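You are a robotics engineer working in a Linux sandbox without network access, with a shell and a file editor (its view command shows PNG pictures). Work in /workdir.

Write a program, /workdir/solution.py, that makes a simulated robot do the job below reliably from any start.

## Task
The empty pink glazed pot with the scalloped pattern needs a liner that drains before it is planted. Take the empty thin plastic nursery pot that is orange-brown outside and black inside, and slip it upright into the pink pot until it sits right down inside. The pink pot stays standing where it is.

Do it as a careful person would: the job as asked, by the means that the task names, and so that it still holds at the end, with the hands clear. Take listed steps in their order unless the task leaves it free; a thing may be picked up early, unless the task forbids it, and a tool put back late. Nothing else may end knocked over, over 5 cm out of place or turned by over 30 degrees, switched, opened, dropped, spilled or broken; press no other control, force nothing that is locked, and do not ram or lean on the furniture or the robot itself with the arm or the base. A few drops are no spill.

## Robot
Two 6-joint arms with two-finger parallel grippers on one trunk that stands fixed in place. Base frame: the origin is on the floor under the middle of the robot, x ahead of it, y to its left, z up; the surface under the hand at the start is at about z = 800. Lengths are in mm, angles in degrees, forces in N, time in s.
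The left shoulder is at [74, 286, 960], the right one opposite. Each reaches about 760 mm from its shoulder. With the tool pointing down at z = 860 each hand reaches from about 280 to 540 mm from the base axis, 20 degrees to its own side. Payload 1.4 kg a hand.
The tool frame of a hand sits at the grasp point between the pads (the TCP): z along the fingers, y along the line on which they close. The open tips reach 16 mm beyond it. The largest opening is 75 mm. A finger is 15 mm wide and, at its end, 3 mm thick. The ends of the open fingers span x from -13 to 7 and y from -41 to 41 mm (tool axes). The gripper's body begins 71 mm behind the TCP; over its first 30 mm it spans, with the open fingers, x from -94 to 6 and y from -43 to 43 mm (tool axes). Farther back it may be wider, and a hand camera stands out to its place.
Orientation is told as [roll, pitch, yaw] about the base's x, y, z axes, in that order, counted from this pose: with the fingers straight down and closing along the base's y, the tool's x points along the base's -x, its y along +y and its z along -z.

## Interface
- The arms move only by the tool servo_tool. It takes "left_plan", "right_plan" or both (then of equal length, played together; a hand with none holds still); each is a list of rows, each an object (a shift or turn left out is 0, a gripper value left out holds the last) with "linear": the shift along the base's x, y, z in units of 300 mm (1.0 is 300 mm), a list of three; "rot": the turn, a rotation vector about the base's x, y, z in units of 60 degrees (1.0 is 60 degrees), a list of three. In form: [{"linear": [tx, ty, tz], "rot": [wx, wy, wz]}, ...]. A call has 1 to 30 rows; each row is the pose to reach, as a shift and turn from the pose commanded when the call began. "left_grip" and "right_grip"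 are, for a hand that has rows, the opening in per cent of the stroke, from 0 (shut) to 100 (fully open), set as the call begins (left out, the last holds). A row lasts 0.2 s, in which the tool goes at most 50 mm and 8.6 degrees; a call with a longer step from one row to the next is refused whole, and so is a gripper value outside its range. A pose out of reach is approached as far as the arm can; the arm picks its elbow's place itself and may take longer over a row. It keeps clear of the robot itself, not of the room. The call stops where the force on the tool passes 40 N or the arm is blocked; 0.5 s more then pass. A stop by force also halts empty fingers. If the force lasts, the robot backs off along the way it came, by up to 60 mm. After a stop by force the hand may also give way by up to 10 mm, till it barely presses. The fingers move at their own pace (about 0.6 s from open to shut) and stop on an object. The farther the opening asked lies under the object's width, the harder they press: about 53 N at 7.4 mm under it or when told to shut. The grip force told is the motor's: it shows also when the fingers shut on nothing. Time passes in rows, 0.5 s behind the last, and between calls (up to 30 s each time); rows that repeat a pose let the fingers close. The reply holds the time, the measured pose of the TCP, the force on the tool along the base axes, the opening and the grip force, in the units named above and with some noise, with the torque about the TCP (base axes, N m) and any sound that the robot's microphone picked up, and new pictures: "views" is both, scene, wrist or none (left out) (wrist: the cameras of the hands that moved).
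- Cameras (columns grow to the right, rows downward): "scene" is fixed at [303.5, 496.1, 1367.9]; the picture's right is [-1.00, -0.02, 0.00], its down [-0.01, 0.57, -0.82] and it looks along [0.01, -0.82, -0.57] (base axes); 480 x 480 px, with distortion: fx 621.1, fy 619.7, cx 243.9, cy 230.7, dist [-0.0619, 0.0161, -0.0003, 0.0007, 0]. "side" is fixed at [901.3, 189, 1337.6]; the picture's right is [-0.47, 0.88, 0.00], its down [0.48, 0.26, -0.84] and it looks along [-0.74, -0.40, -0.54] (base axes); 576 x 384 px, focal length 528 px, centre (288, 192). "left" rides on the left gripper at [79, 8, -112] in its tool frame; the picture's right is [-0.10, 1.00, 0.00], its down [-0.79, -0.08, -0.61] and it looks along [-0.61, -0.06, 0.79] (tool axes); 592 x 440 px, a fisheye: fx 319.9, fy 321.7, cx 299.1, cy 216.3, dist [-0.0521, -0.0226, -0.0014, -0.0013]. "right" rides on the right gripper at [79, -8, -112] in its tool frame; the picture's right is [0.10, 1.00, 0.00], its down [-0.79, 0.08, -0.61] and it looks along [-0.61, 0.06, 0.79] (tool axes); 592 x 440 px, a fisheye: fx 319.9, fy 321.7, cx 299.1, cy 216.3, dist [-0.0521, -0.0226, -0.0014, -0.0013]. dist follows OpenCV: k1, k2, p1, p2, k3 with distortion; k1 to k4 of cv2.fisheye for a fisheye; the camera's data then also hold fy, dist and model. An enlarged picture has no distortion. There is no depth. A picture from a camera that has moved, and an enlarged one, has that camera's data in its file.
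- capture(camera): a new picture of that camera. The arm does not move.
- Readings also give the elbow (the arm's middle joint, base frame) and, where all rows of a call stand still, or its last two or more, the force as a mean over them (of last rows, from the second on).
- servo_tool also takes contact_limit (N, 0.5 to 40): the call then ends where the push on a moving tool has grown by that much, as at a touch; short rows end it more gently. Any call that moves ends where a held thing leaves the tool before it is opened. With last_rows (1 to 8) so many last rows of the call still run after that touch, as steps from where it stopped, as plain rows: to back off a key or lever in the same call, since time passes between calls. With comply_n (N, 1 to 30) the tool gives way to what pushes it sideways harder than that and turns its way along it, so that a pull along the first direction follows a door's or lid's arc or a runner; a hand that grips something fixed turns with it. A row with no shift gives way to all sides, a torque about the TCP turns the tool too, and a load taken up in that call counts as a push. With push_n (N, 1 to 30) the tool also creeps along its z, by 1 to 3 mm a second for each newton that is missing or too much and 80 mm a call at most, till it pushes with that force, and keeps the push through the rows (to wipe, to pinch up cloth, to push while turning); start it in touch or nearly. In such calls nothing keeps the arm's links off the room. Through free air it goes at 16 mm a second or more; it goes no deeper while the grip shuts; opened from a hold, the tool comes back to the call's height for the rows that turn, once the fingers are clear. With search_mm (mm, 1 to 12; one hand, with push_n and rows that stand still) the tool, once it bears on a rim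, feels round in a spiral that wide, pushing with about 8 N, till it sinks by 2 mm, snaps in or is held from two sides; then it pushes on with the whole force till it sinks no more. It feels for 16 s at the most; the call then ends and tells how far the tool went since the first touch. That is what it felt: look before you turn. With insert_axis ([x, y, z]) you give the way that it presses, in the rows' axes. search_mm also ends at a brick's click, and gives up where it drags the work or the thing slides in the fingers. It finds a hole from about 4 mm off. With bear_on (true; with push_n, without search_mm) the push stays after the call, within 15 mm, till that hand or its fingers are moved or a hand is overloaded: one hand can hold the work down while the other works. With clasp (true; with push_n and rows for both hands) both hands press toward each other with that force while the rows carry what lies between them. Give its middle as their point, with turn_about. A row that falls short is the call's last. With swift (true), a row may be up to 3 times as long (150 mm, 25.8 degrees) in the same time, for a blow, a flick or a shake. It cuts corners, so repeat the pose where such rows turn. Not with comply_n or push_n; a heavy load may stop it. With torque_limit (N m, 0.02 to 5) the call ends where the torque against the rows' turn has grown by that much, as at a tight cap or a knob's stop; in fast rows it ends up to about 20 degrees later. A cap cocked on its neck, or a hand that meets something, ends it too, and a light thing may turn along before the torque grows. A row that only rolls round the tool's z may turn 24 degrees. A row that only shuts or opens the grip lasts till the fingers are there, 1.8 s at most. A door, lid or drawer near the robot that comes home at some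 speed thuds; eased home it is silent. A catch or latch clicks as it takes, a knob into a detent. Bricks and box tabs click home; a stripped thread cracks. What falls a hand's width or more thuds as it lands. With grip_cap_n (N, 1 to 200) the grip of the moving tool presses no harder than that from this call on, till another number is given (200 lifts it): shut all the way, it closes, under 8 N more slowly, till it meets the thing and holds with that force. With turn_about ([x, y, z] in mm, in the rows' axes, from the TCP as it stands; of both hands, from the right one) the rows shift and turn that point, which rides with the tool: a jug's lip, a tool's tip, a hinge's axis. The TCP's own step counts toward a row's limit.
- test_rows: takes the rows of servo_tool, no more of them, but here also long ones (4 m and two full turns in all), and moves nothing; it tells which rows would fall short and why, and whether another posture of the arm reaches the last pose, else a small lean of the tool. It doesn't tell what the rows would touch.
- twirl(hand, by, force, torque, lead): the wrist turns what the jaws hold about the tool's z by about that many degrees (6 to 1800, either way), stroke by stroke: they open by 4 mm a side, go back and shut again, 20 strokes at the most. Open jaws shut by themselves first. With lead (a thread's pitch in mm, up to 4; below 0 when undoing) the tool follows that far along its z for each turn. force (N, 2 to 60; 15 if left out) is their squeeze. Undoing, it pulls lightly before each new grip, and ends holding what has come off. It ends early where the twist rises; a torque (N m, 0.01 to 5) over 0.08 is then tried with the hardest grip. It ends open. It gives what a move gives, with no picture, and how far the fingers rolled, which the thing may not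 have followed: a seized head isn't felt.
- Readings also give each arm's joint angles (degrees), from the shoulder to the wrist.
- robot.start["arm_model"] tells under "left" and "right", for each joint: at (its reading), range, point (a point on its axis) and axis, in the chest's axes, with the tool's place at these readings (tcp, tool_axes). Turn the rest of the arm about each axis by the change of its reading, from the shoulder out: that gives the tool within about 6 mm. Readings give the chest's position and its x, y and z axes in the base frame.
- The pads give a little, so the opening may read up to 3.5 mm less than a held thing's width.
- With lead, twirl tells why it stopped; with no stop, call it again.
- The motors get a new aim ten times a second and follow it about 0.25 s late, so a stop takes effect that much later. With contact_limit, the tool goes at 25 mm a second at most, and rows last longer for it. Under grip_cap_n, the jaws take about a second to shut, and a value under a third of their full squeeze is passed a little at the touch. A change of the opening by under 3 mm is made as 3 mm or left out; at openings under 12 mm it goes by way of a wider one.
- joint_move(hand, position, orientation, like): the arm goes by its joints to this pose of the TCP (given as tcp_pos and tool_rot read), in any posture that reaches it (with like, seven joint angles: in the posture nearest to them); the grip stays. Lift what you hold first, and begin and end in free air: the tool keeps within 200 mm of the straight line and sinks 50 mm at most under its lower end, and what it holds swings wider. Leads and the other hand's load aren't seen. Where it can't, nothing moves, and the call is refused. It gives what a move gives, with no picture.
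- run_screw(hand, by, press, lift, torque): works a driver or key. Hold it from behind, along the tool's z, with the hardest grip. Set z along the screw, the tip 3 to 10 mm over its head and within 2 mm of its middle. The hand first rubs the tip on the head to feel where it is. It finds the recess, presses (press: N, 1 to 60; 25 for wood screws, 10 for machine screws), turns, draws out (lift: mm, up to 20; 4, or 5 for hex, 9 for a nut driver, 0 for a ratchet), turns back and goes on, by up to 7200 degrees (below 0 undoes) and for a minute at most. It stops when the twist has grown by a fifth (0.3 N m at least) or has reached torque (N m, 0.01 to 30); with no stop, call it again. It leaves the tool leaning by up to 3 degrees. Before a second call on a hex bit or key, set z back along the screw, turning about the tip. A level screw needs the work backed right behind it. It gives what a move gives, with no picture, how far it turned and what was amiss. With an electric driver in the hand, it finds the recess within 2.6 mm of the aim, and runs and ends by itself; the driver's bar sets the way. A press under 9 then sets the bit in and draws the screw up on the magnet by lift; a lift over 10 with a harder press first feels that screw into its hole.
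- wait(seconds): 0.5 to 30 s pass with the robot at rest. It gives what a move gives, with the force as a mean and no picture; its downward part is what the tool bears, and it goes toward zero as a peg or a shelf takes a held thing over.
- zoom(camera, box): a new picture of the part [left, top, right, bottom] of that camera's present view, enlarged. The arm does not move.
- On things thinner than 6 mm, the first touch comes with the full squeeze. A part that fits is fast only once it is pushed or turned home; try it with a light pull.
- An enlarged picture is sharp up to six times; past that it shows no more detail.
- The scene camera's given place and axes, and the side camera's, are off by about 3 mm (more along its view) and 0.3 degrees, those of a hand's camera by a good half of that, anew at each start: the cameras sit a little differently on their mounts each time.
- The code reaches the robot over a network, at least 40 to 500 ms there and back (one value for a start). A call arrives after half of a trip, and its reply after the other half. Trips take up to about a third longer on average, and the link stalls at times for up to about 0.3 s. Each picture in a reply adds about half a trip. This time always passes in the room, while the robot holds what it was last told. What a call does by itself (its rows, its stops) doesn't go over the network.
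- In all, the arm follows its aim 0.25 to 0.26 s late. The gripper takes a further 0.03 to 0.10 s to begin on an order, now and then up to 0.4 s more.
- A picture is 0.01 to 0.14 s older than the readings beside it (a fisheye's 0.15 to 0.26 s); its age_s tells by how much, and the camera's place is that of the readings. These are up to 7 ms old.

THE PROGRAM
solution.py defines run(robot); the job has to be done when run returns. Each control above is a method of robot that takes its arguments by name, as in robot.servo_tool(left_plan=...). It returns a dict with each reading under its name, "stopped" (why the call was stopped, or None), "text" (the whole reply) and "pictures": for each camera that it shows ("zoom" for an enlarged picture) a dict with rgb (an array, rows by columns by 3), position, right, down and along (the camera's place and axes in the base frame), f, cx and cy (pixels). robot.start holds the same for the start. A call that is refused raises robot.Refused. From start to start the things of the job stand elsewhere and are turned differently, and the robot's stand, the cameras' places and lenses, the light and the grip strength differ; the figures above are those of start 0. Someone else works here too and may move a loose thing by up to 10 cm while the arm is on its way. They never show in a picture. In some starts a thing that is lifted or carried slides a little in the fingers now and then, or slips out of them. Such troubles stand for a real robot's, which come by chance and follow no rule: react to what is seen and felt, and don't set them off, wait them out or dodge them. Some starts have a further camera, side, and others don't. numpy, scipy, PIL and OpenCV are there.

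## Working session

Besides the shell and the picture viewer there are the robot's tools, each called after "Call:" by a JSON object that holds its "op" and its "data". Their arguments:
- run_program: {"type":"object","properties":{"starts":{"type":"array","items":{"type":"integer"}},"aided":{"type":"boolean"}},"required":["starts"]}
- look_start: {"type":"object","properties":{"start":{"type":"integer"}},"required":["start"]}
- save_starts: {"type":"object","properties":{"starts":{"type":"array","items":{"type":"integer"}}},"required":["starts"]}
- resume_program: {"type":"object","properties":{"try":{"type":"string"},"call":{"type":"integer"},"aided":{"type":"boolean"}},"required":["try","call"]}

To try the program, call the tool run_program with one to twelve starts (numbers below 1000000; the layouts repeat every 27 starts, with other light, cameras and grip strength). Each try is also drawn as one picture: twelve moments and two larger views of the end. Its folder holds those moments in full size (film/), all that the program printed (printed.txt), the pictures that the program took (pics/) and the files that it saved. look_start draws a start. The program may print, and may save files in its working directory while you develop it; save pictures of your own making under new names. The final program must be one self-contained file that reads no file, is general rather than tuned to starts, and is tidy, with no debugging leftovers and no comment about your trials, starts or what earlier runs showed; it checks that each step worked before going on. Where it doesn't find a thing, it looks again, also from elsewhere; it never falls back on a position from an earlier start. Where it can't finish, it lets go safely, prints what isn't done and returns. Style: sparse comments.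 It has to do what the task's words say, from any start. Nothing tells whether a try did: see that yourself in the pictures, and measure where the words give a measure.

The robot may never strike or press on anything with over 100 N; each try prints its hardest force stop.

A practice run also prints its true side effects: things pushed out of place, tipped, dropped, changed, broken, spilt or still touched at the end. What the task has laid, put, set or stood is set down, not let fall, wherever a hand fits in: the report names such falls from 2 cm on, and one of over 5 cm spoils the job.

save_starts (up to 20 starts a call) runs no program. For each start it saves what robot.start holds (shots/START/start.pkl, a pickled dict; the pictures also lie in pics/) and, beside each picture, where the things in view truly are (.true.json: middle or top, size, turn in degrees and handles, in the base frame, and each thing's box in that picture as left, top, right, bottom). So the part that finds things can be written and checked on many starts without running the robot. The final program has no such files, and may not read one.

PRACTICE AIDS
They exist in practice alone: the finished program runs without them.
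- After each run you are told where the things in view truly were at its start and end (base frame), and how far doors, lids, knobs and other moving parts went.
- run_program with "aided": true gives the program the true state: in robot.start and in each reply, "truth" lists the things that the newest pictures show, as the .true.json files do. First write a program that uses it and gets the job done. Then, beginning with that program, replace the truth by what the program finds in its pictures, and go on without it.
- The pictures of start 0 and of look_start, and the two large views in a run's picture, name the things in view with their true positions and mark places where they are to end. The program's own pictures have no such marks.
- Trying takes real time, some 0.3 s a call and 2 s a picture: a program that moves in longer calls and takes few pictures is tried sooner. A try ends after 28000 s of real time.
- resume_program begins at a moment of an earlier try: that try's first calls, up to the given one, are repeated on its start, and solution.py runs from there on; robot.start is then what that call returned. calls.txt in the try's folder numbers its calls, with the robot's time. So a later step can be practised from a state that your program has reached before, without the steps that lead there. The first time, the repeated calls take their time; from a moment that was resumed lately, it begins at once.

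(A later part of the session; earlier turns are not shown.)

Call:
{"op": "run_program", "data": {"starts": [20001,20002,20003,20004,20005,20006,20007,20008,20009,20010,20011,20012]}}

```text
start 20001: the program ran to its end; ended at 54 s after 70 calls; force stops 0; side effects: none; picture: runs/011_start20001/film.png
truly, at the start (base frame, mm): brown nursery pot middle [471.0, -124.0, 859.0], turned 21.0 degrees; glazed pot middle [388.0, 80.0, 858.0], turned -66.0 degrees; tool drawer middle [466.0, 100.0, 705.0], slid to 0.0 (shut 0.0, open 320.0); cocoon plant leaf middle [578.0, 22.0, 805.0], turned 40.0 degrees; shrivelled leaf middle [593.0, -132.0, 803.0], turned -55.0 degrees; cocoon plant leaf middle [633.0, 91.0, 805.0], turned -70.0 degrees; cream glazed pot middle [625.0, -285.0, 858.0], turned -90.0 degrees; cocoon plant leaf middle [622.0, -53.0, 805.0], turned -140.0 degrees; sprung prong of the tweezer spoon middle [615.0, 311.0, 805.0], turned to -0.0 degrees (shut 0.0, open 15.0); cloth drawer middle [467.0, -433.0, 705.0], slid to 0.0 (shut 0.0, open 320.0); tweezer spoon middle [631.0, 335.0, 805.0], turned 70.0 degrees
truly, at the end (base frame, mm): brown nursery pot middle [390.0, 79.0, 867.0], turned 39.0 degrees; glazed pot middle [388.0, 80.0, 858.0], turned -66.0 degrees; cocoon plant leaf middle [578.0, 22.0, 805.0], turned 40.0 degrees; tool drawer middle [466.0, 100.0, 705.0], slid to 0.0 (shut 0.0, open 320.0); cocoon plant leaf middle [633.0, 91.0, 805.0], turned -70.0 degrees; cocoon plant leaf middle [622.0, -53.0, 805.0], turned -140.0 degrees; sprung prong of the tweezer spoon middle [615.0, 311.0, 805.0], turned to -0.0 degrees (shut 0.0, open 15.0); shrivelled leaf middle [593.0, -132.0, 803.0], turned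 -55.0 degrees; tweezer spoon middle [631.0, 335.0, 805.0], turned 70.0 degrees; label drawer middle [467.0, 638.0, 705.0], slid to 0.0 (shut 0.0, open 320.0); lid middle [650.0, 655.0, 894.0], turned -90.0 degrees; fertiliser saucer middle [675.0, 490.0, 809.0], turned -90.0 degrees; fertiliser jar middle [650.0, 655.0, 849.0], turned -90.0 degrees
truly, parts that move: tool drawer slides from 0 (shut) to 320 (open) mm: 0 at the start, 0 to 0 on the way, 0 at the end; sprung prong of the tweezer spoon turns from 0 (shut) to 15 (open) degrees: -0 at the start, -0 to -0 on the way, -0 at the end; cloth drawer slides from 0 (shut) to 320 (open) mm: 0 at the start, 0 to 0 on the way, 0 at the end; label drawer slides from 0 (shut) to 320 (open) mm: 0 at the start, 0 to 0 on the way, 0 at the end
Done: the nursery pot sits in the pink pot.

start 20002: the program ran to its end; ended at 78 s after 67 calls; force stops 0; side effects: none; picture: runs/011_start20002/film.png
truly, at the start (base frame, mm): brown nursery pot middle [416.0, -123.0, 859.0], turned 64.0 degrees; pink pot top [438.0, 183.0, 808.0], turned -35.0 degrees; glazed pot middle [438.0, 183.0, 858.0], turned -35.0 degrees; shrivelled leaf middle [593.0, -132.0, 803.0], turned -55.0 degrees; tool drawer middle [466.0, 100.0, 705.0], slid to 0.0 (shut 0.0, open 320.0); cocoon plant leaf middle [578.0, 22.0, 805.0], turned 40.0 degrees; cream glazed pot middle [625.0, -285.0, 858.0], turned -90.0 degrees; cocoon plant leaf middle [622.0, -53.0, 805.0], turned -140.0 degrees; cocoon plant leaf middle [633.0, 91.0, 805.0], turned -70.0 degrees; cloth drawer middle [467.0, -433.0, 705.0], slid to 0.0 (shut 0.0, open 320.0)
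truly, at the end (base frame, mm): brown nursery pot middle [437.0, 181.0, 867.0], turned 107.0 degrees; glazed pot middle [438.0, 183.0, 858.0], turned -35.0 degrees; cocoon plant leaf middle [578.0, 22.0, 805.0], turned 40.0 degrees; tool drawer middle [466.0, 100.0, 705.0], slid to 0.0 (shut 0.0, open 320.0); cocoon plant leaf middle [633.0, 91.0, 805.0], turned -70.0 degrees; sprung prong of the tweezer spoon middle [615.0, 311.0, 805.0], turned to -0.0 degrees (shut 0.0, open 15.0); cloth drawer middle [467.0, -433.0, 705.0], slid to 0.0 (shut 0.0, open 320.0); pebble cup middle [625.0, -445.0, 838.0], turned -90.0 degrees; cocoon plant leaf middle [622.0, -53.0, 805.0], turned -140.0 degrees; cream glazed pot middle [625.0, -285.0, 858.0], turned -90.0 degrees; tweezer spoon middle [631.0, 335.0, 805.0], turned 70.0 degrees; shrivelled leaf middle [593.0, -132.0, 803.0], turned -55.0 degrees
truly, parts that move: tool drawer slides from 0 (shut) to 320 (open) mm: 0 at the start, 0 to 0 on the way, 0 at the end; cloth drawer slides from 0 (shut) to 320 (open) mm: 0 at the start, 0 to 0 on the way, 0 at the end; sprung prong of the tweezer spoon turns from 0 (shut) to 15 (open) degrees: -0 at the start, -0 to -0 on the way, -0 at the end
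Done: the nursery pot sits in the pink pot.

start 20003: the program ran to its end; ended at 61 s after 66 calls; force stops 0; side effects: none; picture: runs/011_start20003/film.png
truly, at the start (base frame, mm): brown nursery pot middle [366.0, -20.0, 859.0], turned 42.0 degrees; glazed pot middle [385.0, 155.0, 858.0], turned 108.0 degrees; tool drawer middle [466.0, 100.0, 705.0], slid to 0.0 (shut 0.0, open 320.0); cloth drawer middle [467.0, -433.0, 705.0], slid to 0.0 (shut 0.0, open 320.0); cocoon plant leaf middle [578.0, 22.0, 805.0], turned 40.0 degrees; pebble cup middle [625.0, -445.0, 838.0], turned -90.0 degrees; cocoon plant leaf middle [633.0, 91.0, 805.0], turned -70.0 degrees; sprung prong of the tweezer spoon middle [615.0, 311.0, 805.0], turned to -0.0 degrees (shut 0.0, open 15.0); cream glazed pot middle [625.0, -285.0, 858.0], turned -90.0 degrees; tweezer spoon middle [631.0, 335.0, 805.0], turned 70.0 degrees; cocoon plant leaf middle [622.0, -53.0, 805.0], turned -140.0 degrees
truly, at the end (base frame, mm): brown nursery pot middle [382.0, 154.0, 867.0], turned 64.0 degrees; glazed pot middle [385.0, 155.0, 858.0], turned 108.0 degrees; cocoon plant leaf middle [578.0, 22.0, 805.0], turned 40.0 degrees; tool drawer middle [466.0, 100.0, 705.0], slid to 0.0 (shut 0.0, open 320.0); pebble cup middle [625.0, -445.0, 838.0], turned -90.0 degrees; cloth drawer middle [467.0, -433.0, 705.0], slid to 0.0 (shut 0.0, open 320.0); cocoon plant leaf middle [633.0, 91.0, 805.0], turned -70.0 degrees; cream glazed pot middle [625.0, -285.0, 858.0], turned -90.0 degrees; sprung prong of the tweezer spoon middle [615.0, 311.0, 805.0], turned to -0.0 degrees (shut 0.0, open 15.0); cocoon plant leaf middle [622.0, -53.0, 805.0], turned -140.0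 degrees; shrivelled leaf middle [593.0, -132.0, 803.0], turned -55.0 degrees; tweezer spoon middle [631.0, 335.0, 805.0], turned 70.0 degrees; pot saucer middle [625.0, -660.0, 810.0], turned -90.0 degrees
truly, parts that move: tool drawer slides from 0 (shut) to 320 (open) mm: 0 at the start, 0 to 0 on the way, 0 at the end; cloth drawer slides from 0 (shut) to 320 (open) mm: 0 at the start, 0 to 0 on the way, 0 at the end; sprung prong of the tweezer spoon turns from 0 (shut) to 15 (open) degrees: -0 at the start, -0 to -0 on the way, -0 at the end
Done: the nursery pot sits in the pink pot.

start 20004: the program ran to its end; ended at 47 s after 58 calls; force stops 0; side effects: none; picture: runs/011_start20004/film.png
truly, at the start (base frame, mm): brown nursery pot middle [457.0, -150.0, 859.0], turned -99.0 degrees; glazed pot middle [415.0, 15.0, 858.0], turned 12.0 degrees; shrivelled leaf middle [593.0, -182.0, 803.0], turned -55.0 degrees; cream glazed pot middle [625.0, -335.0, 858.0], turned -90.0 degrees; tool drawer middle [466.0, 50.0, 705.0], slid to 0.0 (shut 0.0, open 320.0); cocoon plant leaf middle [578.0, -27.0, 805.0], turned 40.0 degrees; cocoon plant leaf middle [622.0, -103.0, 805.0], turned -140.0 degrees; cocoon plant leaf middle [633.0, 41.0, 805.0], turned -70.0 degrees; cloth drawer middle [467.0, -483.0, 705.0], slid to 0.0 (shut 0.0, open 320.0); pebble cup middle [625.0, -495.0, 838.0], turned -90.0 degrees; sprung prong of the tweezer spoon middle [615.0, 261.0, 805.0], turned to -0.0 degrees (shut 0.0, open 15.0)
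truly, at the end (base frame, mm): brown nursery pot middle [414.0, 14.0, 867.0], turned -81.0 degrees; glazed pot middle [415.0, 15.0, 858.0], turned 12.0 degrees; cocoon plant leaf middle [578.0, -27.0, 805.0], turned 40.0 degrees; tool drawer middle [466.0, 50.0, 705.0], slid to 0.0 (shut 0.0, open 320.0); cocoon plant leaf middle [633.0, 41.0, 805.0], turned -70.0 degrees; cocoon plant leaf middle [622.0, -103.0, 805.0], turned -140.0 degrees; shrivelled leaf middle [593.0, -182.0, 803.0], turned -55.0 degrees; lid middle [650.0, 605.0, 894.0], turned -90.0 degrees; label drawer middle [467.0, 588.0, 705.0], slid to 0.0 (shut 0.0, open 320.0); sprung prong of the tweezer spoon middle [615.0, 261.0, 805.0], turned to -0.0 degrees (shut 0.0, open 15.0); tweezer spoon middle [631.0, 285.0, 805.0], turned 70.0 degrees; fertiliser saucer middle [675.0, 440.0, 809.0], turned -90.0 degrees; fertiliser jar middle [650.0, 605.0, 849.0], turned -90.0 degrees
truly, parts that move: tool drawer slides from 0 (shut) to 320 (open) mm: 0 at the start, 0 to 0 on the way, 0 at the end; cloth drawer slides from 0 (shut) to 320 (open) mm: 0 at the start, 0 to 0 on the way, 0 at the end; sprung prong of the tweezer spoon turns from 0 (shut) to 15 (open) degrees: -0 at the start, -0 to -0 on the way, -0 at the end; label drawer slides from 0 (shut) to 320 (open) mm: 0 at the start, 0 to 0 on the way, 0 at the end
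Done: the nursery pot sits in the pink pot.

start 20005: the program ran to its end; ended at 52 s after 69 calls; force stops 0; side effects: none; picture: runs/011_start20005/film.png
truly, at the start (base frame, mm): brown nursery pot middle [355.0, -110.0, 859.0], turned -126.0 degrees; glazed pot middle [379.0, 178.0, 858.0], turned -8.0 degrees; shrivelled leaf middle [543.0, -132.0, 803.0], turned -55.0 degrees; cocoon plant leaf middle [528.0, 22.0, 805.0], turned 40.0 degrees; tool drawer middle [416.0, 100.0, 705.0], slid to 0.0 (shut 0.0, open 320.0); cocoon plant leaf middle [572.0, -53.0, 805.0], turned -140.0 degrees; cream glazed pot middle [575.0, -285.0, 858.0], turned -90.0 degrees; cocoon plant leaf middle [583.0, 91.0, 805.0], turned -70.0 degrees; sprung prong of the tweezer spoon middle [565.0, 311.0, 805.0], turned to -0.0 degrees (shut 0.0, open 15.0); tweezer spoon middle [581.0, 335.0, 805.0], turned 70.0 degrees; cloth drawer middle [417.0, -433.0, 705.0], slid to 0.0 (shut 0.0, open 320.0); pebble cup middle [575.0, -445.0, 838.0], turned -90.0 degrees
truly, at the end (base frame, mm): brown nursery pot middle [378.0, 179.0, 867.0], turned -86.0 degrees; pink pot top [379.0, 178.0, 808.0], turned -8.0 degrees; glazed pot middle [379.0, 178.0, 858.0], turned -8.0 degrees; sprung prong of the tweezer spoon middle [565.0, 311.0, 805.0], turned to -0.0 degrees (shut 0.0, open 15.0); pebble cup middle [575.0, -445.0, 838.0], turned -90.0 degrees; cream glazed pot middle [575.0, -285.0, 858.0], turned -90.0 degrees; tweezer spoon middle [581.0, 335.0, 805.0], turned 70.0 degrees; cloth drawer middle [417.0, -433.0, 705.0], slid to 0.0 (shut 0.0, open 320.0); cocoon plant leaf middle [583.0, 91.0, 805.0], turned -70.0 degrees; cocoon plant leaf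 middle [528.0, 22.0, 805.0], turned 40.0 degrees; tool drawer middle [416.0, 100.0, 705.0], slid to 0.0 (shut 0.0, open 320.0); cocoon plant leaf middle [572.0, -53.0, 805.0], turned -140.0 degrees; pot saucer middle [575.0, -660.0, 810.0], turned -90.0 degrees; shrivelled leaf middle [543.0, -132.0, 803.0], turned -55.0 degrees; fertiliser saucer middle [625.0, 490.0, 809.0], turned -90.0 degrees; moisture meter middle [675.0, -618.0, 813.0], turned -90.0 degrees
truly, parts that move: tool drawer slides from 0 (shut) to 320 (open) mm: 0 at the start, 0 to 0 on the way, 0 at the end; sprung prong of the tweezer spoon turns from 0 (shut) to 15 (open) degrees: -0 at the start, -0 to -0 on the way, -0 at the end; cloth drawer slides from 0 (shut) to 320 (open) mm: 0 at the start, 0 to 0 on the way, 0 at the end
Done: the nursery pot sits in the pink pot.

start 20006: the program ran to its end; ended at 77 s after 65 calls; force stops 0; side effects: none; picture: runs/011_start20006/film.png
truly, at the start (base frame, mm): brown nursery pot middle [484.0, -127.0, 859.0], turned -159.0 degrees; pink pot top [418.0, 128.0, 808.0], turned -133.0 degrees; glazed pot middle [418.0, 128.0, 858.0], turned -133.0 degrees; tool drawer middle [516.0, 100.0, 705.0], slid to 0.0 (shut 0.0, open 320.0); cloth drawer middle [517.0, -433.0, 705.0], slid to 0.0 (shut 0.0, open 320.0); cocoon plant leaf middle [628.0, 22.0, 805.0], turned 40.0 degrees
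truly, at the end (base frame, mm): brown nursery pot middle [419.0, 129.0, 867.0], turned -140.0 degrees; pink pot top [418.0, 128.0, 808.0], turned -133.0 degrees; glazed pot middle [418.0, 128.0, 858.0], turned -133.0 degrees; tool drawer middle [516.0, 100.0, 705.0], slid to 0.0 (shut 0.0, open 320.0); cocoon plant leaf middle [628.0, 22.0, 805.0], turned 40.0 degrees; sprung prong of the tweezer spoon middle [665.0, 311.0, 805.0], turned to -0.0 degrees (shut 0.0, open 15.0); cocoon plant leaf middle [683.0, 91.0, 805.0], turned -70.0 degrees; cloth drawer middle [517.0, -433.0, 705.0], slid to 0.0 (shut 0.0, open 320.0); tweezer spoon middle [681.0, 335.0, 805.0], turned 70.0 degrees; pebble cup middle [675.0, -445.0, 838.0], turned -90.0 degrees; cocoon plant leaf middle [672.0, -53.0, 805.0], turned -140.0 degrees; cream glazed pot middle [675.0, -285.0, 858.0], turned -90.0 degrees
truly, parts that move: tool drawer slides from 0 (shut) to 320 (open) mm: 0 at the start, 0 to 0 on the way, 0 at the end; cloth drawer slides from 0 (shut) to 320 (open) mm: 0 at the start, 0 to 0 on the way, 0 at the end; sprung prong of the tweezer spoon turns from 0 (shut) to 15 (open) degrees: -0 at the start, -0 to -0 on the way, -0 at the end
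Done: the nursery pot sits in the pink pot.

start 20007: the program ran to its end; ended at 77 s after 60 calls; force stops 0; side effects: none; picture: runs/011_start20007/film.png
truly, at the start (base frame, mm): brown nursery pot middle [463.0, -166.0, 859.0], turned -34.0 degrees; glazed pot middle [420.0, 2.0, 858.0], turned 76.0 degrees; shrivelled leaf middle [593.0, -182.0, 803.0], turned -55.0 degrees; tool drawer middle [466.0, 50.0, 705.0], slid to 0.0 (shut 0.0, open 320.0); cream glazed pot middle [625.0, -335.0, 858.0], turned -90.0 degrees; cocoon plant leaf middle [578.0, -28.0, 805.0], turned 40.0 degrees; cocoon plant leaf middle [622.0, -103.0, 805.0], turned -140.0 degrees; cocoon plant leaf middle [633.0, 41.0, 805.0], turned -70.0 degrees; cloth drawer middle [467.0, -483.0, 705.0], slid to 0.0 (shut 0.0, open 320.0); pebble cup middle [625.0, -495.0, 838.0], turned -90.0 degrees
truly, at the end (base frame, mm): brown nursery pot middle [424.0, -1.0, 867.0], turned -8.0 degrees; glazed pot middle [420.0, 2.0, 858.0], turned 76.0 degrees; cocoon plant leaf middle [578.0, -28.0, 805.0], turned 40.0 degrees; cocoon plant leaf middle [622.0, -103.0, 805.0], turned -140.0 degrees; shrivelled leaf middle [593.0, -182.0, 803.0], turned -55.0 degrees; cocoon plant leaf middle [633.0, 41.0, 805.0], turned -70.0 degrees; tool drawer middle [466.0, 50.0, 705.0], slid to 0.0 (shut 0.0, open 320.0); cream glazed pot middle [625.0, -335.0, 858.0], turned -90.0 degrees; lid middle [650.0, 605.0, 894.0], turned -90.0 degrees; sprung prong of the tweezer spoon middle [615.0, 261.0, 805.0], turned to -0.0 degrees (shut 0.0, open 15.0); tweezer spoon middle [631.0, 285.0, 805.0], turned 70.0 degrees; fertiliser jar middle [650.0, 605.0, 849.0], turned -90.0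 degrees; fertiliser saucer middle [675.0, 440.0, 809.0], turned -90.0 degrees; kitchen scale tare button middle [559.0, 740.0, 819.0], slid to -0.0 (shut 0.0, open 2.0); large terracotta pot middle [808.0, -211.0, 849.0], turned -90.0 degrees
truly, parts that move: tool drawer slides from 0 (shut) to 320 (open) mm: 0 at the start, 0 to 0 on the way, 0 at the end; cloth drawer slides from 0 (shut) to 320 (open) mm: 0 at the start, 0 to 0 on the way, 0 at the end; label drawer slides from 0 (shut) to 320 (open) mm: 0 at the start, 0 to 0 on the way, 0 at the end; sprung prong of the tweezer spoon turns from 0 (shut) to 15 (open) degrees: -0 at the start, -0 to -0 on the way, -0 at the end; kitchen scale tare button slides from 0 (shut) to 2 (open) mm: -0 at the start, -0 to -0 on the way, -0 at the end
Done: the nursery pot sits in the pink pot.

start 20008: the program ran to its end; ended at 62 s after 65 calls; force stops 0; side effects: none; picture: runs/011_start20008/film.png
truly, at the start (base frame, mm): brown nursery pot middle [408.0, -42.0, 859.0], turned 91.0 degrees; pink pot top [488.0, 163.0, 808.0], turned -82.0 degrees; glazed pot middle [488.0, 163.0, 858.0], turned -82.0 degrees; cloth drawer middle [417.0, -433.0, 705.0], slid to 0.0 (shut 0.0, open 320.0); tool drawer middle [416.0, 100.0, 705.0], slid to 0.0 (shut 0.0, open 320.0); pebble cup middle [575.0, -445.0, 838.0], turned -90.0 degrees; cocoon plant leaf middle [528.0, 23.0, 805.0], turned 40.0 degrees; sprung prong of the tweezer spoon middle [565.0, 311.0, 805.0], turned to -0.0 degrees (shut 0.0, open 15.0); cocoon plant leaf middle [583.0, 91.0, 805.0], turned -70.0 degrees; cream glazed pot middle [575.0, -285.0, 858.0], turned -90.0 degrees; tweezer spoon middle [581.0, 335.0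, 805.0], turned 70.0 degrees; cocoon plant leaf middle [572.0, -53.0, 805.0], turned -140.0 degrees; pot saucer middle [575.0, -660.0, 810.0], turned -90.0 degrees; shrivelled leaf middle [543.0, -132.0, 803.0], turned -55.0 degrees
truly, at the end (base frame, mm): brown nursery pot middle [489.0, 165.0, 867.0], turned 121.0 degrees; pink pot top [488.0, 163.0, 808.0], turned -82.0 degrees; glazed pot middle [488.0, 163.0, 858.0], turned -82.0 degrees; sprung prong of the tweezer spoon middle [565.0, 311.0, 805.0], turned to -0.0 degrees (shut 0.0, open 15.0); tweezer spoon middle [581.0, 335.0, 805.0], turned 70.0 degrees; cocoon plant leaf middle [583.0, 91.0, 805.0], turned -70.0 degrees; cocoon plant leaf middle [528.0, 23.0, 805.0], turned 40.0 degrees; pebble cup middle [575.0, -445.0, 838.0], turned -90.0 degrees; cream glazed pot middle [575.0, -285.0, 858.0], turned -90.0 degrees; tool drawer middle [416.0, 100.0, 705.0], slid to 0.0 (shut 0.0, open 320.0); cloth drawer middle [417.0, -433.0, 705.0], slid to 0.0 (shut 0.0, open 320.0); cocoon plant leaf middle [572.0, -53.0, 805.0], turned -140.0 degrees; fertiliser saucer middle [625.0, 490.0, 809.0], turned -90.0 degrees; pot saucer middle [575.0, -660.0, 810.0], turned -90.0 degrees; shrivelled leaf middle [543.0, -132.0, 803.0], turned -55.0 degrees; oval glass dish middle [828.0, 99.0, 826.0], turned -109.0 degrees
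truly, parts that move: cloth drawer slides from 0 (shut) to 320 (open) mm: 0 at the start, 0 to 0 on the way, 0 at the end; tool drawer slides from 0 (shut) to 320 (open) mm: 0 at the start, 0 to 0 on the way, 0 at the end; sprung prong of the tweezer spoon turns from 0 (shut) to 15 (open) degrees: -0 at the start, -0 to -0 on the way, -0 at the end
Done: the nursery pot sits in the pink pot.

start 20009: the program ran to its end; ended at 62 s after 76 calls; force stops 0; side effects: none; picture: runs/011_start20009/film.png
truly, at the start (base frame, mm): brown nursery pot middle [379.0, -129.0, 859.0], turned -129.0 degrees; pink pot top [424.0, 52.0, 808.0], turned 93.0 degrees; glazed pot middle [424.0, 52.0, 858.0], turned 93.0 degrees; shrivelled leaf middle [593.0, -182.0, 803.0], turned -55.0 degrees; cream glazed pot middle [625.0, -335.0, 858.0], turned -90.0 degrees; tool drawer middle [466.0, 50.0, 705.0], slid to 0.0 (shut 0.0, open 320.0); cocoon plant leaf middle [578.0, -28.0, 805.0], turned 40.0 degrees; cocoon plant leaf middle [622.0, -103.0, 805.0], turned -140.0 degrees; cloth drawer middle [467.0, -483.0, 705.0], slid to 0.0 (shut 0.0, open 320.0); cocoon plant leaf middle [633.0, 41.0, 805.0], turned -70.0 degrees; pebble cup middle [625.0, -495.0, 838.0], turned -90.0 degrees
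truly, at the end (base frame, mm): brown nursery pot middle [423.0, 49.0, 867.0], turned -111.0 degrees; pink pot top [424.0, 52.0, 808.0], turned 93.0 degrees; glazed pot middle [424.0, 52.0, 858.0], turned 93.0 degrees; cocoon plant leaf middle [578.0, -28.0, 805.0], turned 40.0 degrees; tool drawer middle [466.0, 50.0, 705.0], slid to 0.0 (shut 0.0, open 320.0); cocoon plant leaf middle [633.0, 41.0, 805.0], turned -70.0 degrees; cocoon plant leaf middle [622.0, -103.0, 805.0], turned -140.0 degrees; cloth drawer middle [467.0, -483.0, 705.0], slid to 0.0 (shut 0.0, open 320.0); cream glazed pot middle [625.0, -335.0, 858.0], turned -90.0 degrees; shrivelled leaf middle [593.0, -182.0, 803.0], turned -55.0 degrees; pebble cup middle [625.0, -495.0, 838.0], turned -90.0 degrees; sprung prong of the tweezer spoon middle [615.0, 261.0, 805.0], turned to -0.0 degrees (shut 0.0, open 15.0)
truly, parts that move: tool drawer slides from 0 (shut) to 320 (open) mm: 0 at the start, 0 to 0 on the way, 0 at the end; cloth drawer slides from 0 (shut) to 320 (open) mm: 0 at the start, 0 to 0 on the way, 0 at the end; sprung prong of the tweezer spoon turns from 0 (shut) to 15 (open) degrees: -0 at the start, -0 to -0 on the way, -0 at the end
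Done: the nursery pot sits in the pink pot.

start 20010: the program ran to its end; ended at 105 s after 113 calls; force stops 0; side effects: none; picture: runs/011_start20010/film.png
truly, at the start (base frame, mm): brown nursery pot middle [440.0, -36.0, 859.0], turned -92.0 degrees; pink pot top [396.0, 148.0, 808.0], turned -11.0 degrees; glazed pot middle [396.0, 148.0, 858.0], turned -11.0 degrees; tool drawer middle [466.0, 100.0, 705.0], slid to 0.0 (shut 0.0, open 320.0); shrivelled leaf middle [593.0, -132.0, 803.0], turned -55.0 degrees; cocoon plant leaf middle [578.0, 22.0, 805.0], turned 40.0 degrees; cocoon plant leaf middle [622.0, -53.0, 805.0], turned -140.0 degrees; cocoon plant leaf middle [633.0, 91.0, 805.0], turned -70.0 degrees; cream glazed pot middle [625.0, -285.0, 858.0], turned -90.0 degrees; sprung prong of the tweezer spoon middle [615.0, 311.0, 805.0], turned to -0.0 degrees (shut 0.0, open 15.0); tweezer spoon middle [631.0, 335.0, 805.0], turned 70.0 degrees
truly, at the end (base frame, mm): brown nursery pot middle [394.0, 148.0, 867.0], turned -77.0 degrees; pink pot top [396.0, 148.0, 808.0], turned -11.0 degrees; glazed pot middle [396.0, 148.0, 858.0], turned -11.0 degrees; cocoon plant leaf middle [578.0, 22.0, 805.0], turned 40.0 degrees; tool drawer middle [466.0, 100.0, 705.0], slid to 0.0 (shut 0.0, open 320.0); pebble cup middle [625.0, -445.0, 838.0], turned -90.0 degrees; cloth drawer middle [467.0, -433.0, 705.0], slid to 0.0 (shut 0.0, open 320.0); cocoon plant leaf middle [633.0, 91.0, 805.0], turned -70.0 degrees; cream glazed pot middle [625.0, -285.0, 858.0], turned -90.0 degrees; cocoon plant leaf middle [622.0, -53.0, 805.0], turned -140.0 degrees; sprung prong of the tweezer spoon middle [615.0, 311.0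, 805.0], turned to -0.0 degrees (shut 0.0, open 15.0); shrivelled leaf middle [593.0, -132.0, 803.0], turned -55.0 degrees; tweezer spoon middle [631.0, 335.0, 805.0], turned 70.0 degrees; pot saucer middle [625.0, -660.0, 810.0], turned -90.0 degrees
truly, parts that move: tool drawer slides from 0 (shut) to 320 (open) mm: 0 at the start, 0 to 0 on the way, 0 at the end; sprung prong of the tweezer spoon turns from 0 (shut) to 15 (open) degrees: -0 at the start, -0 to -0 on the way, -0 at the end; cloth drawer slides from 0 (shut) to 320 (open) mm: 0 at the start, 0 to 0 on the way, 0 at the end; label drawer slides from 0 (shut) to 320 (open) mm: 0 at the start, 0 to 0 on the way, 0 at the end
Starting afresh: the nursery pot has slid to the fingertips
Done: the nursery pot sits in the pink pot.

start 20011: the program ran to its end; ended at 62 s after 67 calls; force stops 0; side effects: none; picture: runs/011_start20011/film.png
truly, at the start (base frame, mm): brown nursery pot middle [444.0, -60.0, 859.0], turned 58.0 degrees; pink pot top [513.0, 189.0, 808.0], turned -12.0 degrees; glazed pot middle [513.0, 189.0, 858.0], turned -12.0 degrees; cocoon plant leaf middle [578.0, 72.0, 805.0], turned 40.0 degrees; tool drawer middle [466.0, 150.0, 705.0], slid to 0.0 (shut 0.0, open 320.0); cloth drawer middle [467.0, -383.0, 705.0], slid to 0.0 (shut 0.0, open 320.0); cocoon plant leaf middle [633.0, 141.0, 805.0], turned -70.0 degrees; cocoon plant leaf middle [622.0, -3.0, 805.0], turned -140.0 degrees; pebble cup middle [625.0, -395.0, 838.0], turned -90.0 degrees; shrivelled leaf middle [593.0, -82.0, 803.0], turned -55.0 degrees; sprung prong of the tweezer spoon middle [615.0, 361.0, 805.0], turned to -0.0 degrees (shut 0.0, open 15.0); pot saucer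 middle [625.0, -610.0, 810.0], turned -90.0 degrees; cream glazed pot middle [625.0, -235.0, 858.0], turned -90.0 degrees
truly, at the end (base frame, mm): brown nursery pot middle [511.0, 190.0, 867.0], turned 92.0 degrees; glazed pot middle [513.0, 189.0, 858.0], turned -12.0 degrees; sprung prong of the tweezer spoon middle [615.0, 361.0, 805.0], turned to -0.0 degrees (shut 0.0, open 15.0); cocoon plant leaf middle [633.0, 141.0, 805.0], turned -70.0 degrees; cocoon plant leaf middle [578.0, 72.0, 805.0], turned 40.0 degrees; tweezer spoon middle [631.0, 385.0, 805.0], turned 70.0 degrees; tool drawer middle [466.0, 150.0, 705.0], slid to 0.0 (shut 0.0, open 320.0); cocoon plant leaf middle [622.0, -3.0, 805.0], turned -140.0 degrees; pebble cup middle [625.0, -395.0, 838.0], turned -90.0 degrees; cloth drawer middle [467.0, -383.0, 705.0], slid to 0.0 (shut 0.0, open 320.0); cream glazed pot middle [625.0, -235.0, 858.0], turned -90.0 degrees; shrivelled leaf middle [593.0, -82.0, 803.0], turned -55.0 degrees; pot saucer middle [625.0, -610.0, 810.0], turned -90.0 degrees; fertiliser saucer middle [675.0, 540.0, 809.0], turned -90.0 degrees
truly, parts that move: tool drawer slides from 0 (shut) to 320 (open) mm: 0 at the start, 0 to 0 on the way, 0 at the end; cloth drawer slides from 0 (shut) to 320 (open) mm: 0 at the start, 0 to 0 on the way, 0 at the end; sprung prong of the tweezer spoon turns from 0 (shut) to 15 (open) degrees: -0 at the start, -0 to -0 on the way, -0 at the end; dial turns from 0 (shut) to 355 (open) degrees: 0 at the start, 0 to 0 on the way, 0 at the end
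Done: the nursery pot sits in the pink pot.

start 20012: the program ran to its end; ended at 51 s after 68 calls; force stops 0; side effects: none; picture: runs/011_start20012/film.png
truly, at the start (base frame, mm): brown nursery pot middle [320.0, -77.0, 859.0], turned -33.0 degrees; glazed pot middle [446.0, 144.0, 858.0], turned -5.0 degrees; shrivelled leaf middle [543.0, -132.0, 803.0], turned -55.0 degrees; tool drawer middle [416.0, 100.0, 705.0], slid to 0.0 (shut 0.0, open 320.0); cocoon plant leaf middle [528.0, 22.0, 805.0], turned 40.0 degrees; cream glazed pot middle [575.0, -285.0, 858.0], turned -90.0 degrees; cocoon plant leaf middle [572.0, -53.0, 805.0], turned -140.0 degrees; cocoon plant leaf middle [583.0, 91.0, 805.0], turned -70.0 degrees; sprung prong of the tweezer spoon middle [565.0, 311.0, 805.0], turned to -0.0 degrees (shut 0.0, open 15.0); tweezer spoon middle [581.0, 335.0, 805.0], turned 70.0 degrees; cloth drawer middle [417.0, -433.0, 705.0], slid to 0.0 (shut 0.0, open 320.0); pebble cup middle [575.0, -445.0, 838.0], turned -90.0 degrees
truly, at the end (base frame, mm): brown nursery pot middle [447.0, 145.0, 867.0], turned -6.0 degrees; glazed pot middle [446.0, 144.0, 858.0], turned -5.0 degrees; cocoon plant leaf middle [528.0, 22.0, 805.0], turned 40.0 degrees; cocoon plant leaf middle [583.0, 91.0, 805.0], turned -70.0 degrees; tool drawer middle [416.0, 100.0, 705.0], slid to 0.0 (shut 0.0, open 320.0); pebble cup middle [575.0, -445.0, 838.0], turned -90.0 degrees; cocoon plant leaf middle [572.0, -53.0, 805.0], turned -140.0 degrees; sprung prong of the tweezer spoon middle [565.0, 311.0, 805.0], turned to -0.0 degrees (shut 0.0, open 15.0); cream glazed pot middle [575.0, -285.0, 858.0], turned -90.0 degrees; cloth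 drawer middle [417.0, -433.0, 705.0], slid to 0.0 (shut 0.0, open 320.0); shrivelled leaf middle [543.0, -132.0, 803.0], turned -55.0 degrees; tweezer spoon middle [581.0, 335.0, 805.0], turned 70.0 degrees; pot saucer middle [575.0, -660.0, 810.0], turned -90.0 degrees; moisture meter middle [675.0, -618.0, 813.0], turned -90.0 degrees
truly, parts that move: tool drawer slides from 0 (shut) to 320 (open) mm: 0 at the start, 0 to 0 on the way, 0 at the end; sprung prong of the tweezer spoon turns from 0 (shut) to 15 (open) degrees: -0 at the start, -0 to -0 on the way, -0 at the end; cloth drawer slides from 0 (shut) to 320 (open) mm: 0 at the start, 0 to 0 on the way, 0 at the end
Done: the nursery pot sits in the pink pot.
```

View /workdir/runs/011_start20010/film.png

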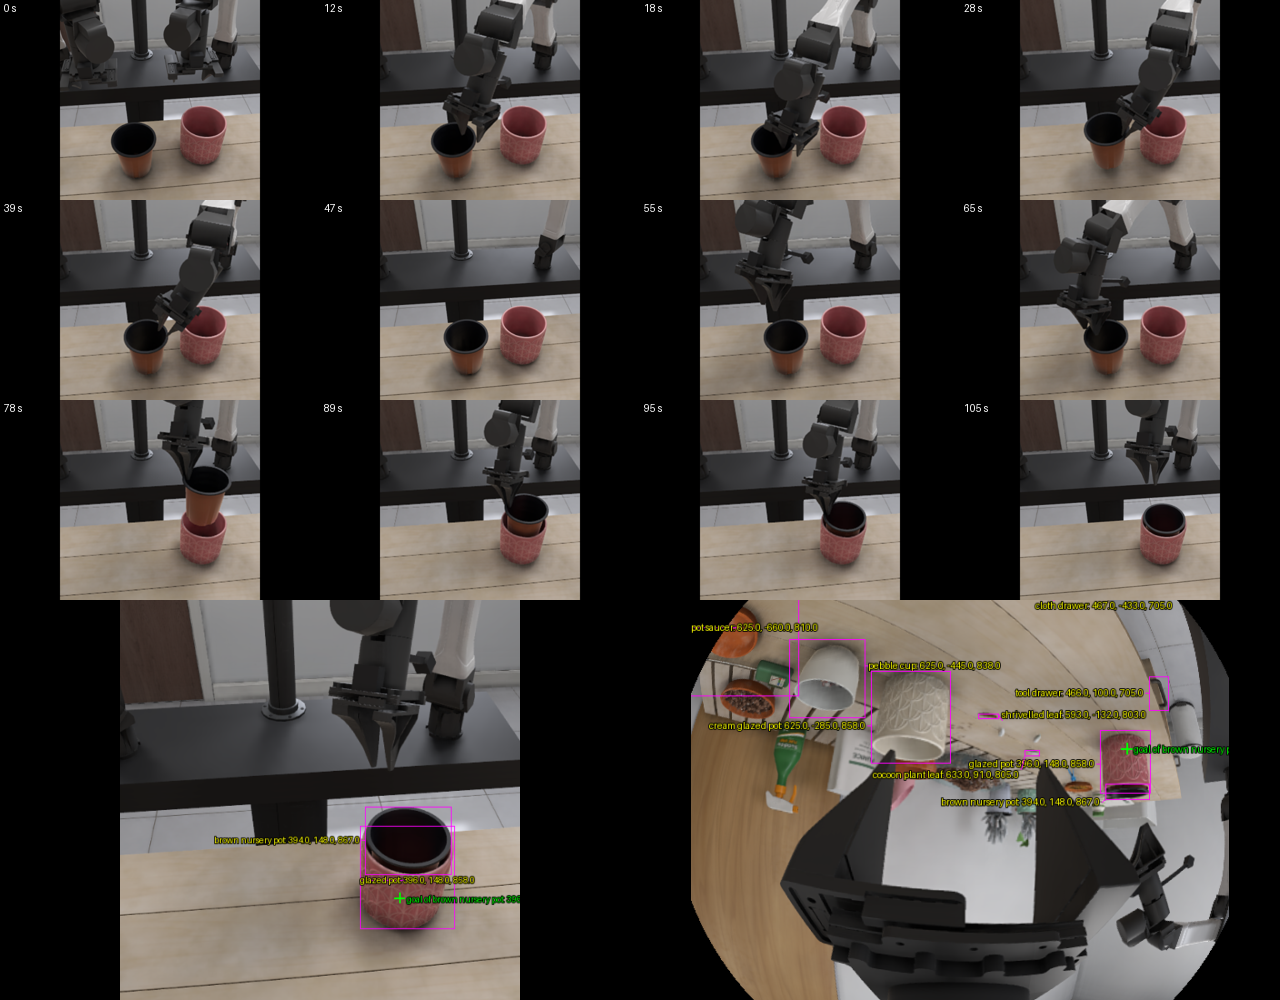

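View /workdir/runs/011_start20007/film.png

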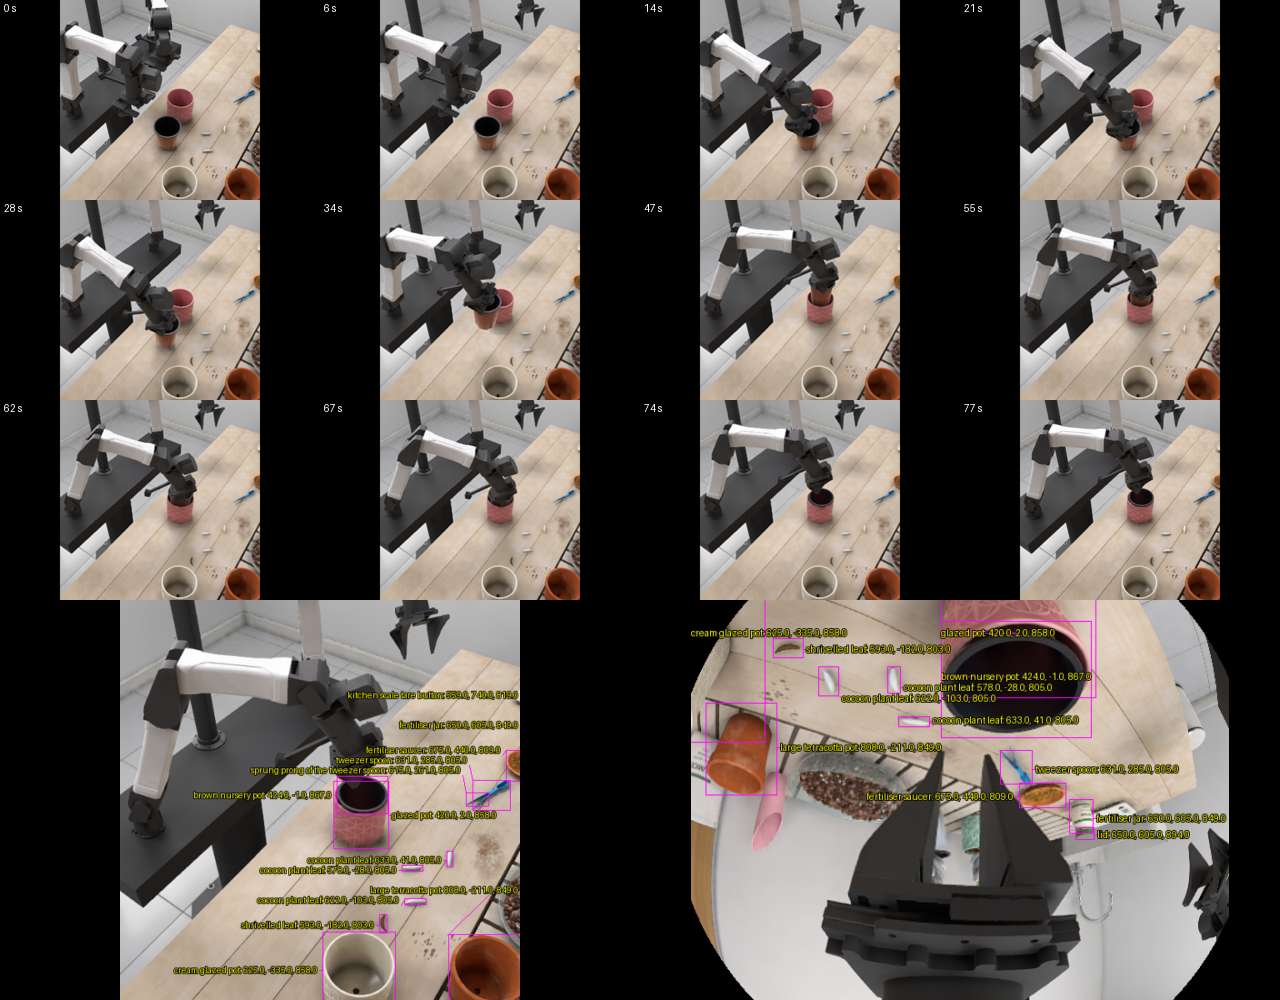

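```bash
cd /workdir && for d in runs/011_*; do echo $d $(ls $d/pics | sed 's/^[0-9]*_//; s/\..*//' | sort | uniq -c | tr '\n' ' ') ; done; ls runs/011_start20010/film; cat runs/011_start20010/calls.txt | cut -c1-150 | head -20
```

```text
runs/011_start20001 4 left 28 right 2 scene 2 side 64 zoom
runs/011_start20002 26 left 4 right 2 scene 2 side 58 zoom
runs/011_start20003 26 left 4 right 2 scene 2 side 58 zoom
runs/011_start20004 4 left 24 right 2 scene 2 side 52 zoom
runs/011_start20005 28 left 4 right 2 scene 2 side 64 zoom
runs/011_start20006 26 left 4 right 2 scene 2 side 58 zoom
runs/011_start20007 4 left 24 right 2 scene 2 side 52 zoom
runs/011_start20008 26 left 4 right 2 scene 2 side 58 zoom
runs/011_start20009 30 left 4 right 2 scene 2 side 70 zoom
runs/011_start20010 44 left 6 right 4 scene 4 side 94 zoom
runs/011_start20011 26 left 4 right 2 scene 2 side 58 zoom
runs/011_start20012 28 left 4 right 2 scene 2 side 64 zoom
00_0s.png
01_12s.png
02_18s.png
03_28s.png
04_39s.png
05_47s.png
06_55s.png
07_65s.png
08_78s.png
09_89s.png
10_95s.png
11_105s.png
1 6.1 s servo_tool
2 9.0 s servo_tool
3 9.1 s zoom
4 9.4 s capture
5 9.7 s capture
6 9.9 s zoom
7 12.3 s servo_tool
8 13.8 s servo_tool
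9 13.9 s zoom
10 14.2 s zoom
11 14.5 s capture
12 14.7 s zoom
13 16.6 s servo_tool
14 18.1 s servo_tool
15 18.2 s capture
16 20.4 s servo_tool
17 20.5 s capture
18 22.5 s servo_tool
19 22.6 s zoom
20 22.9 s zoom
```

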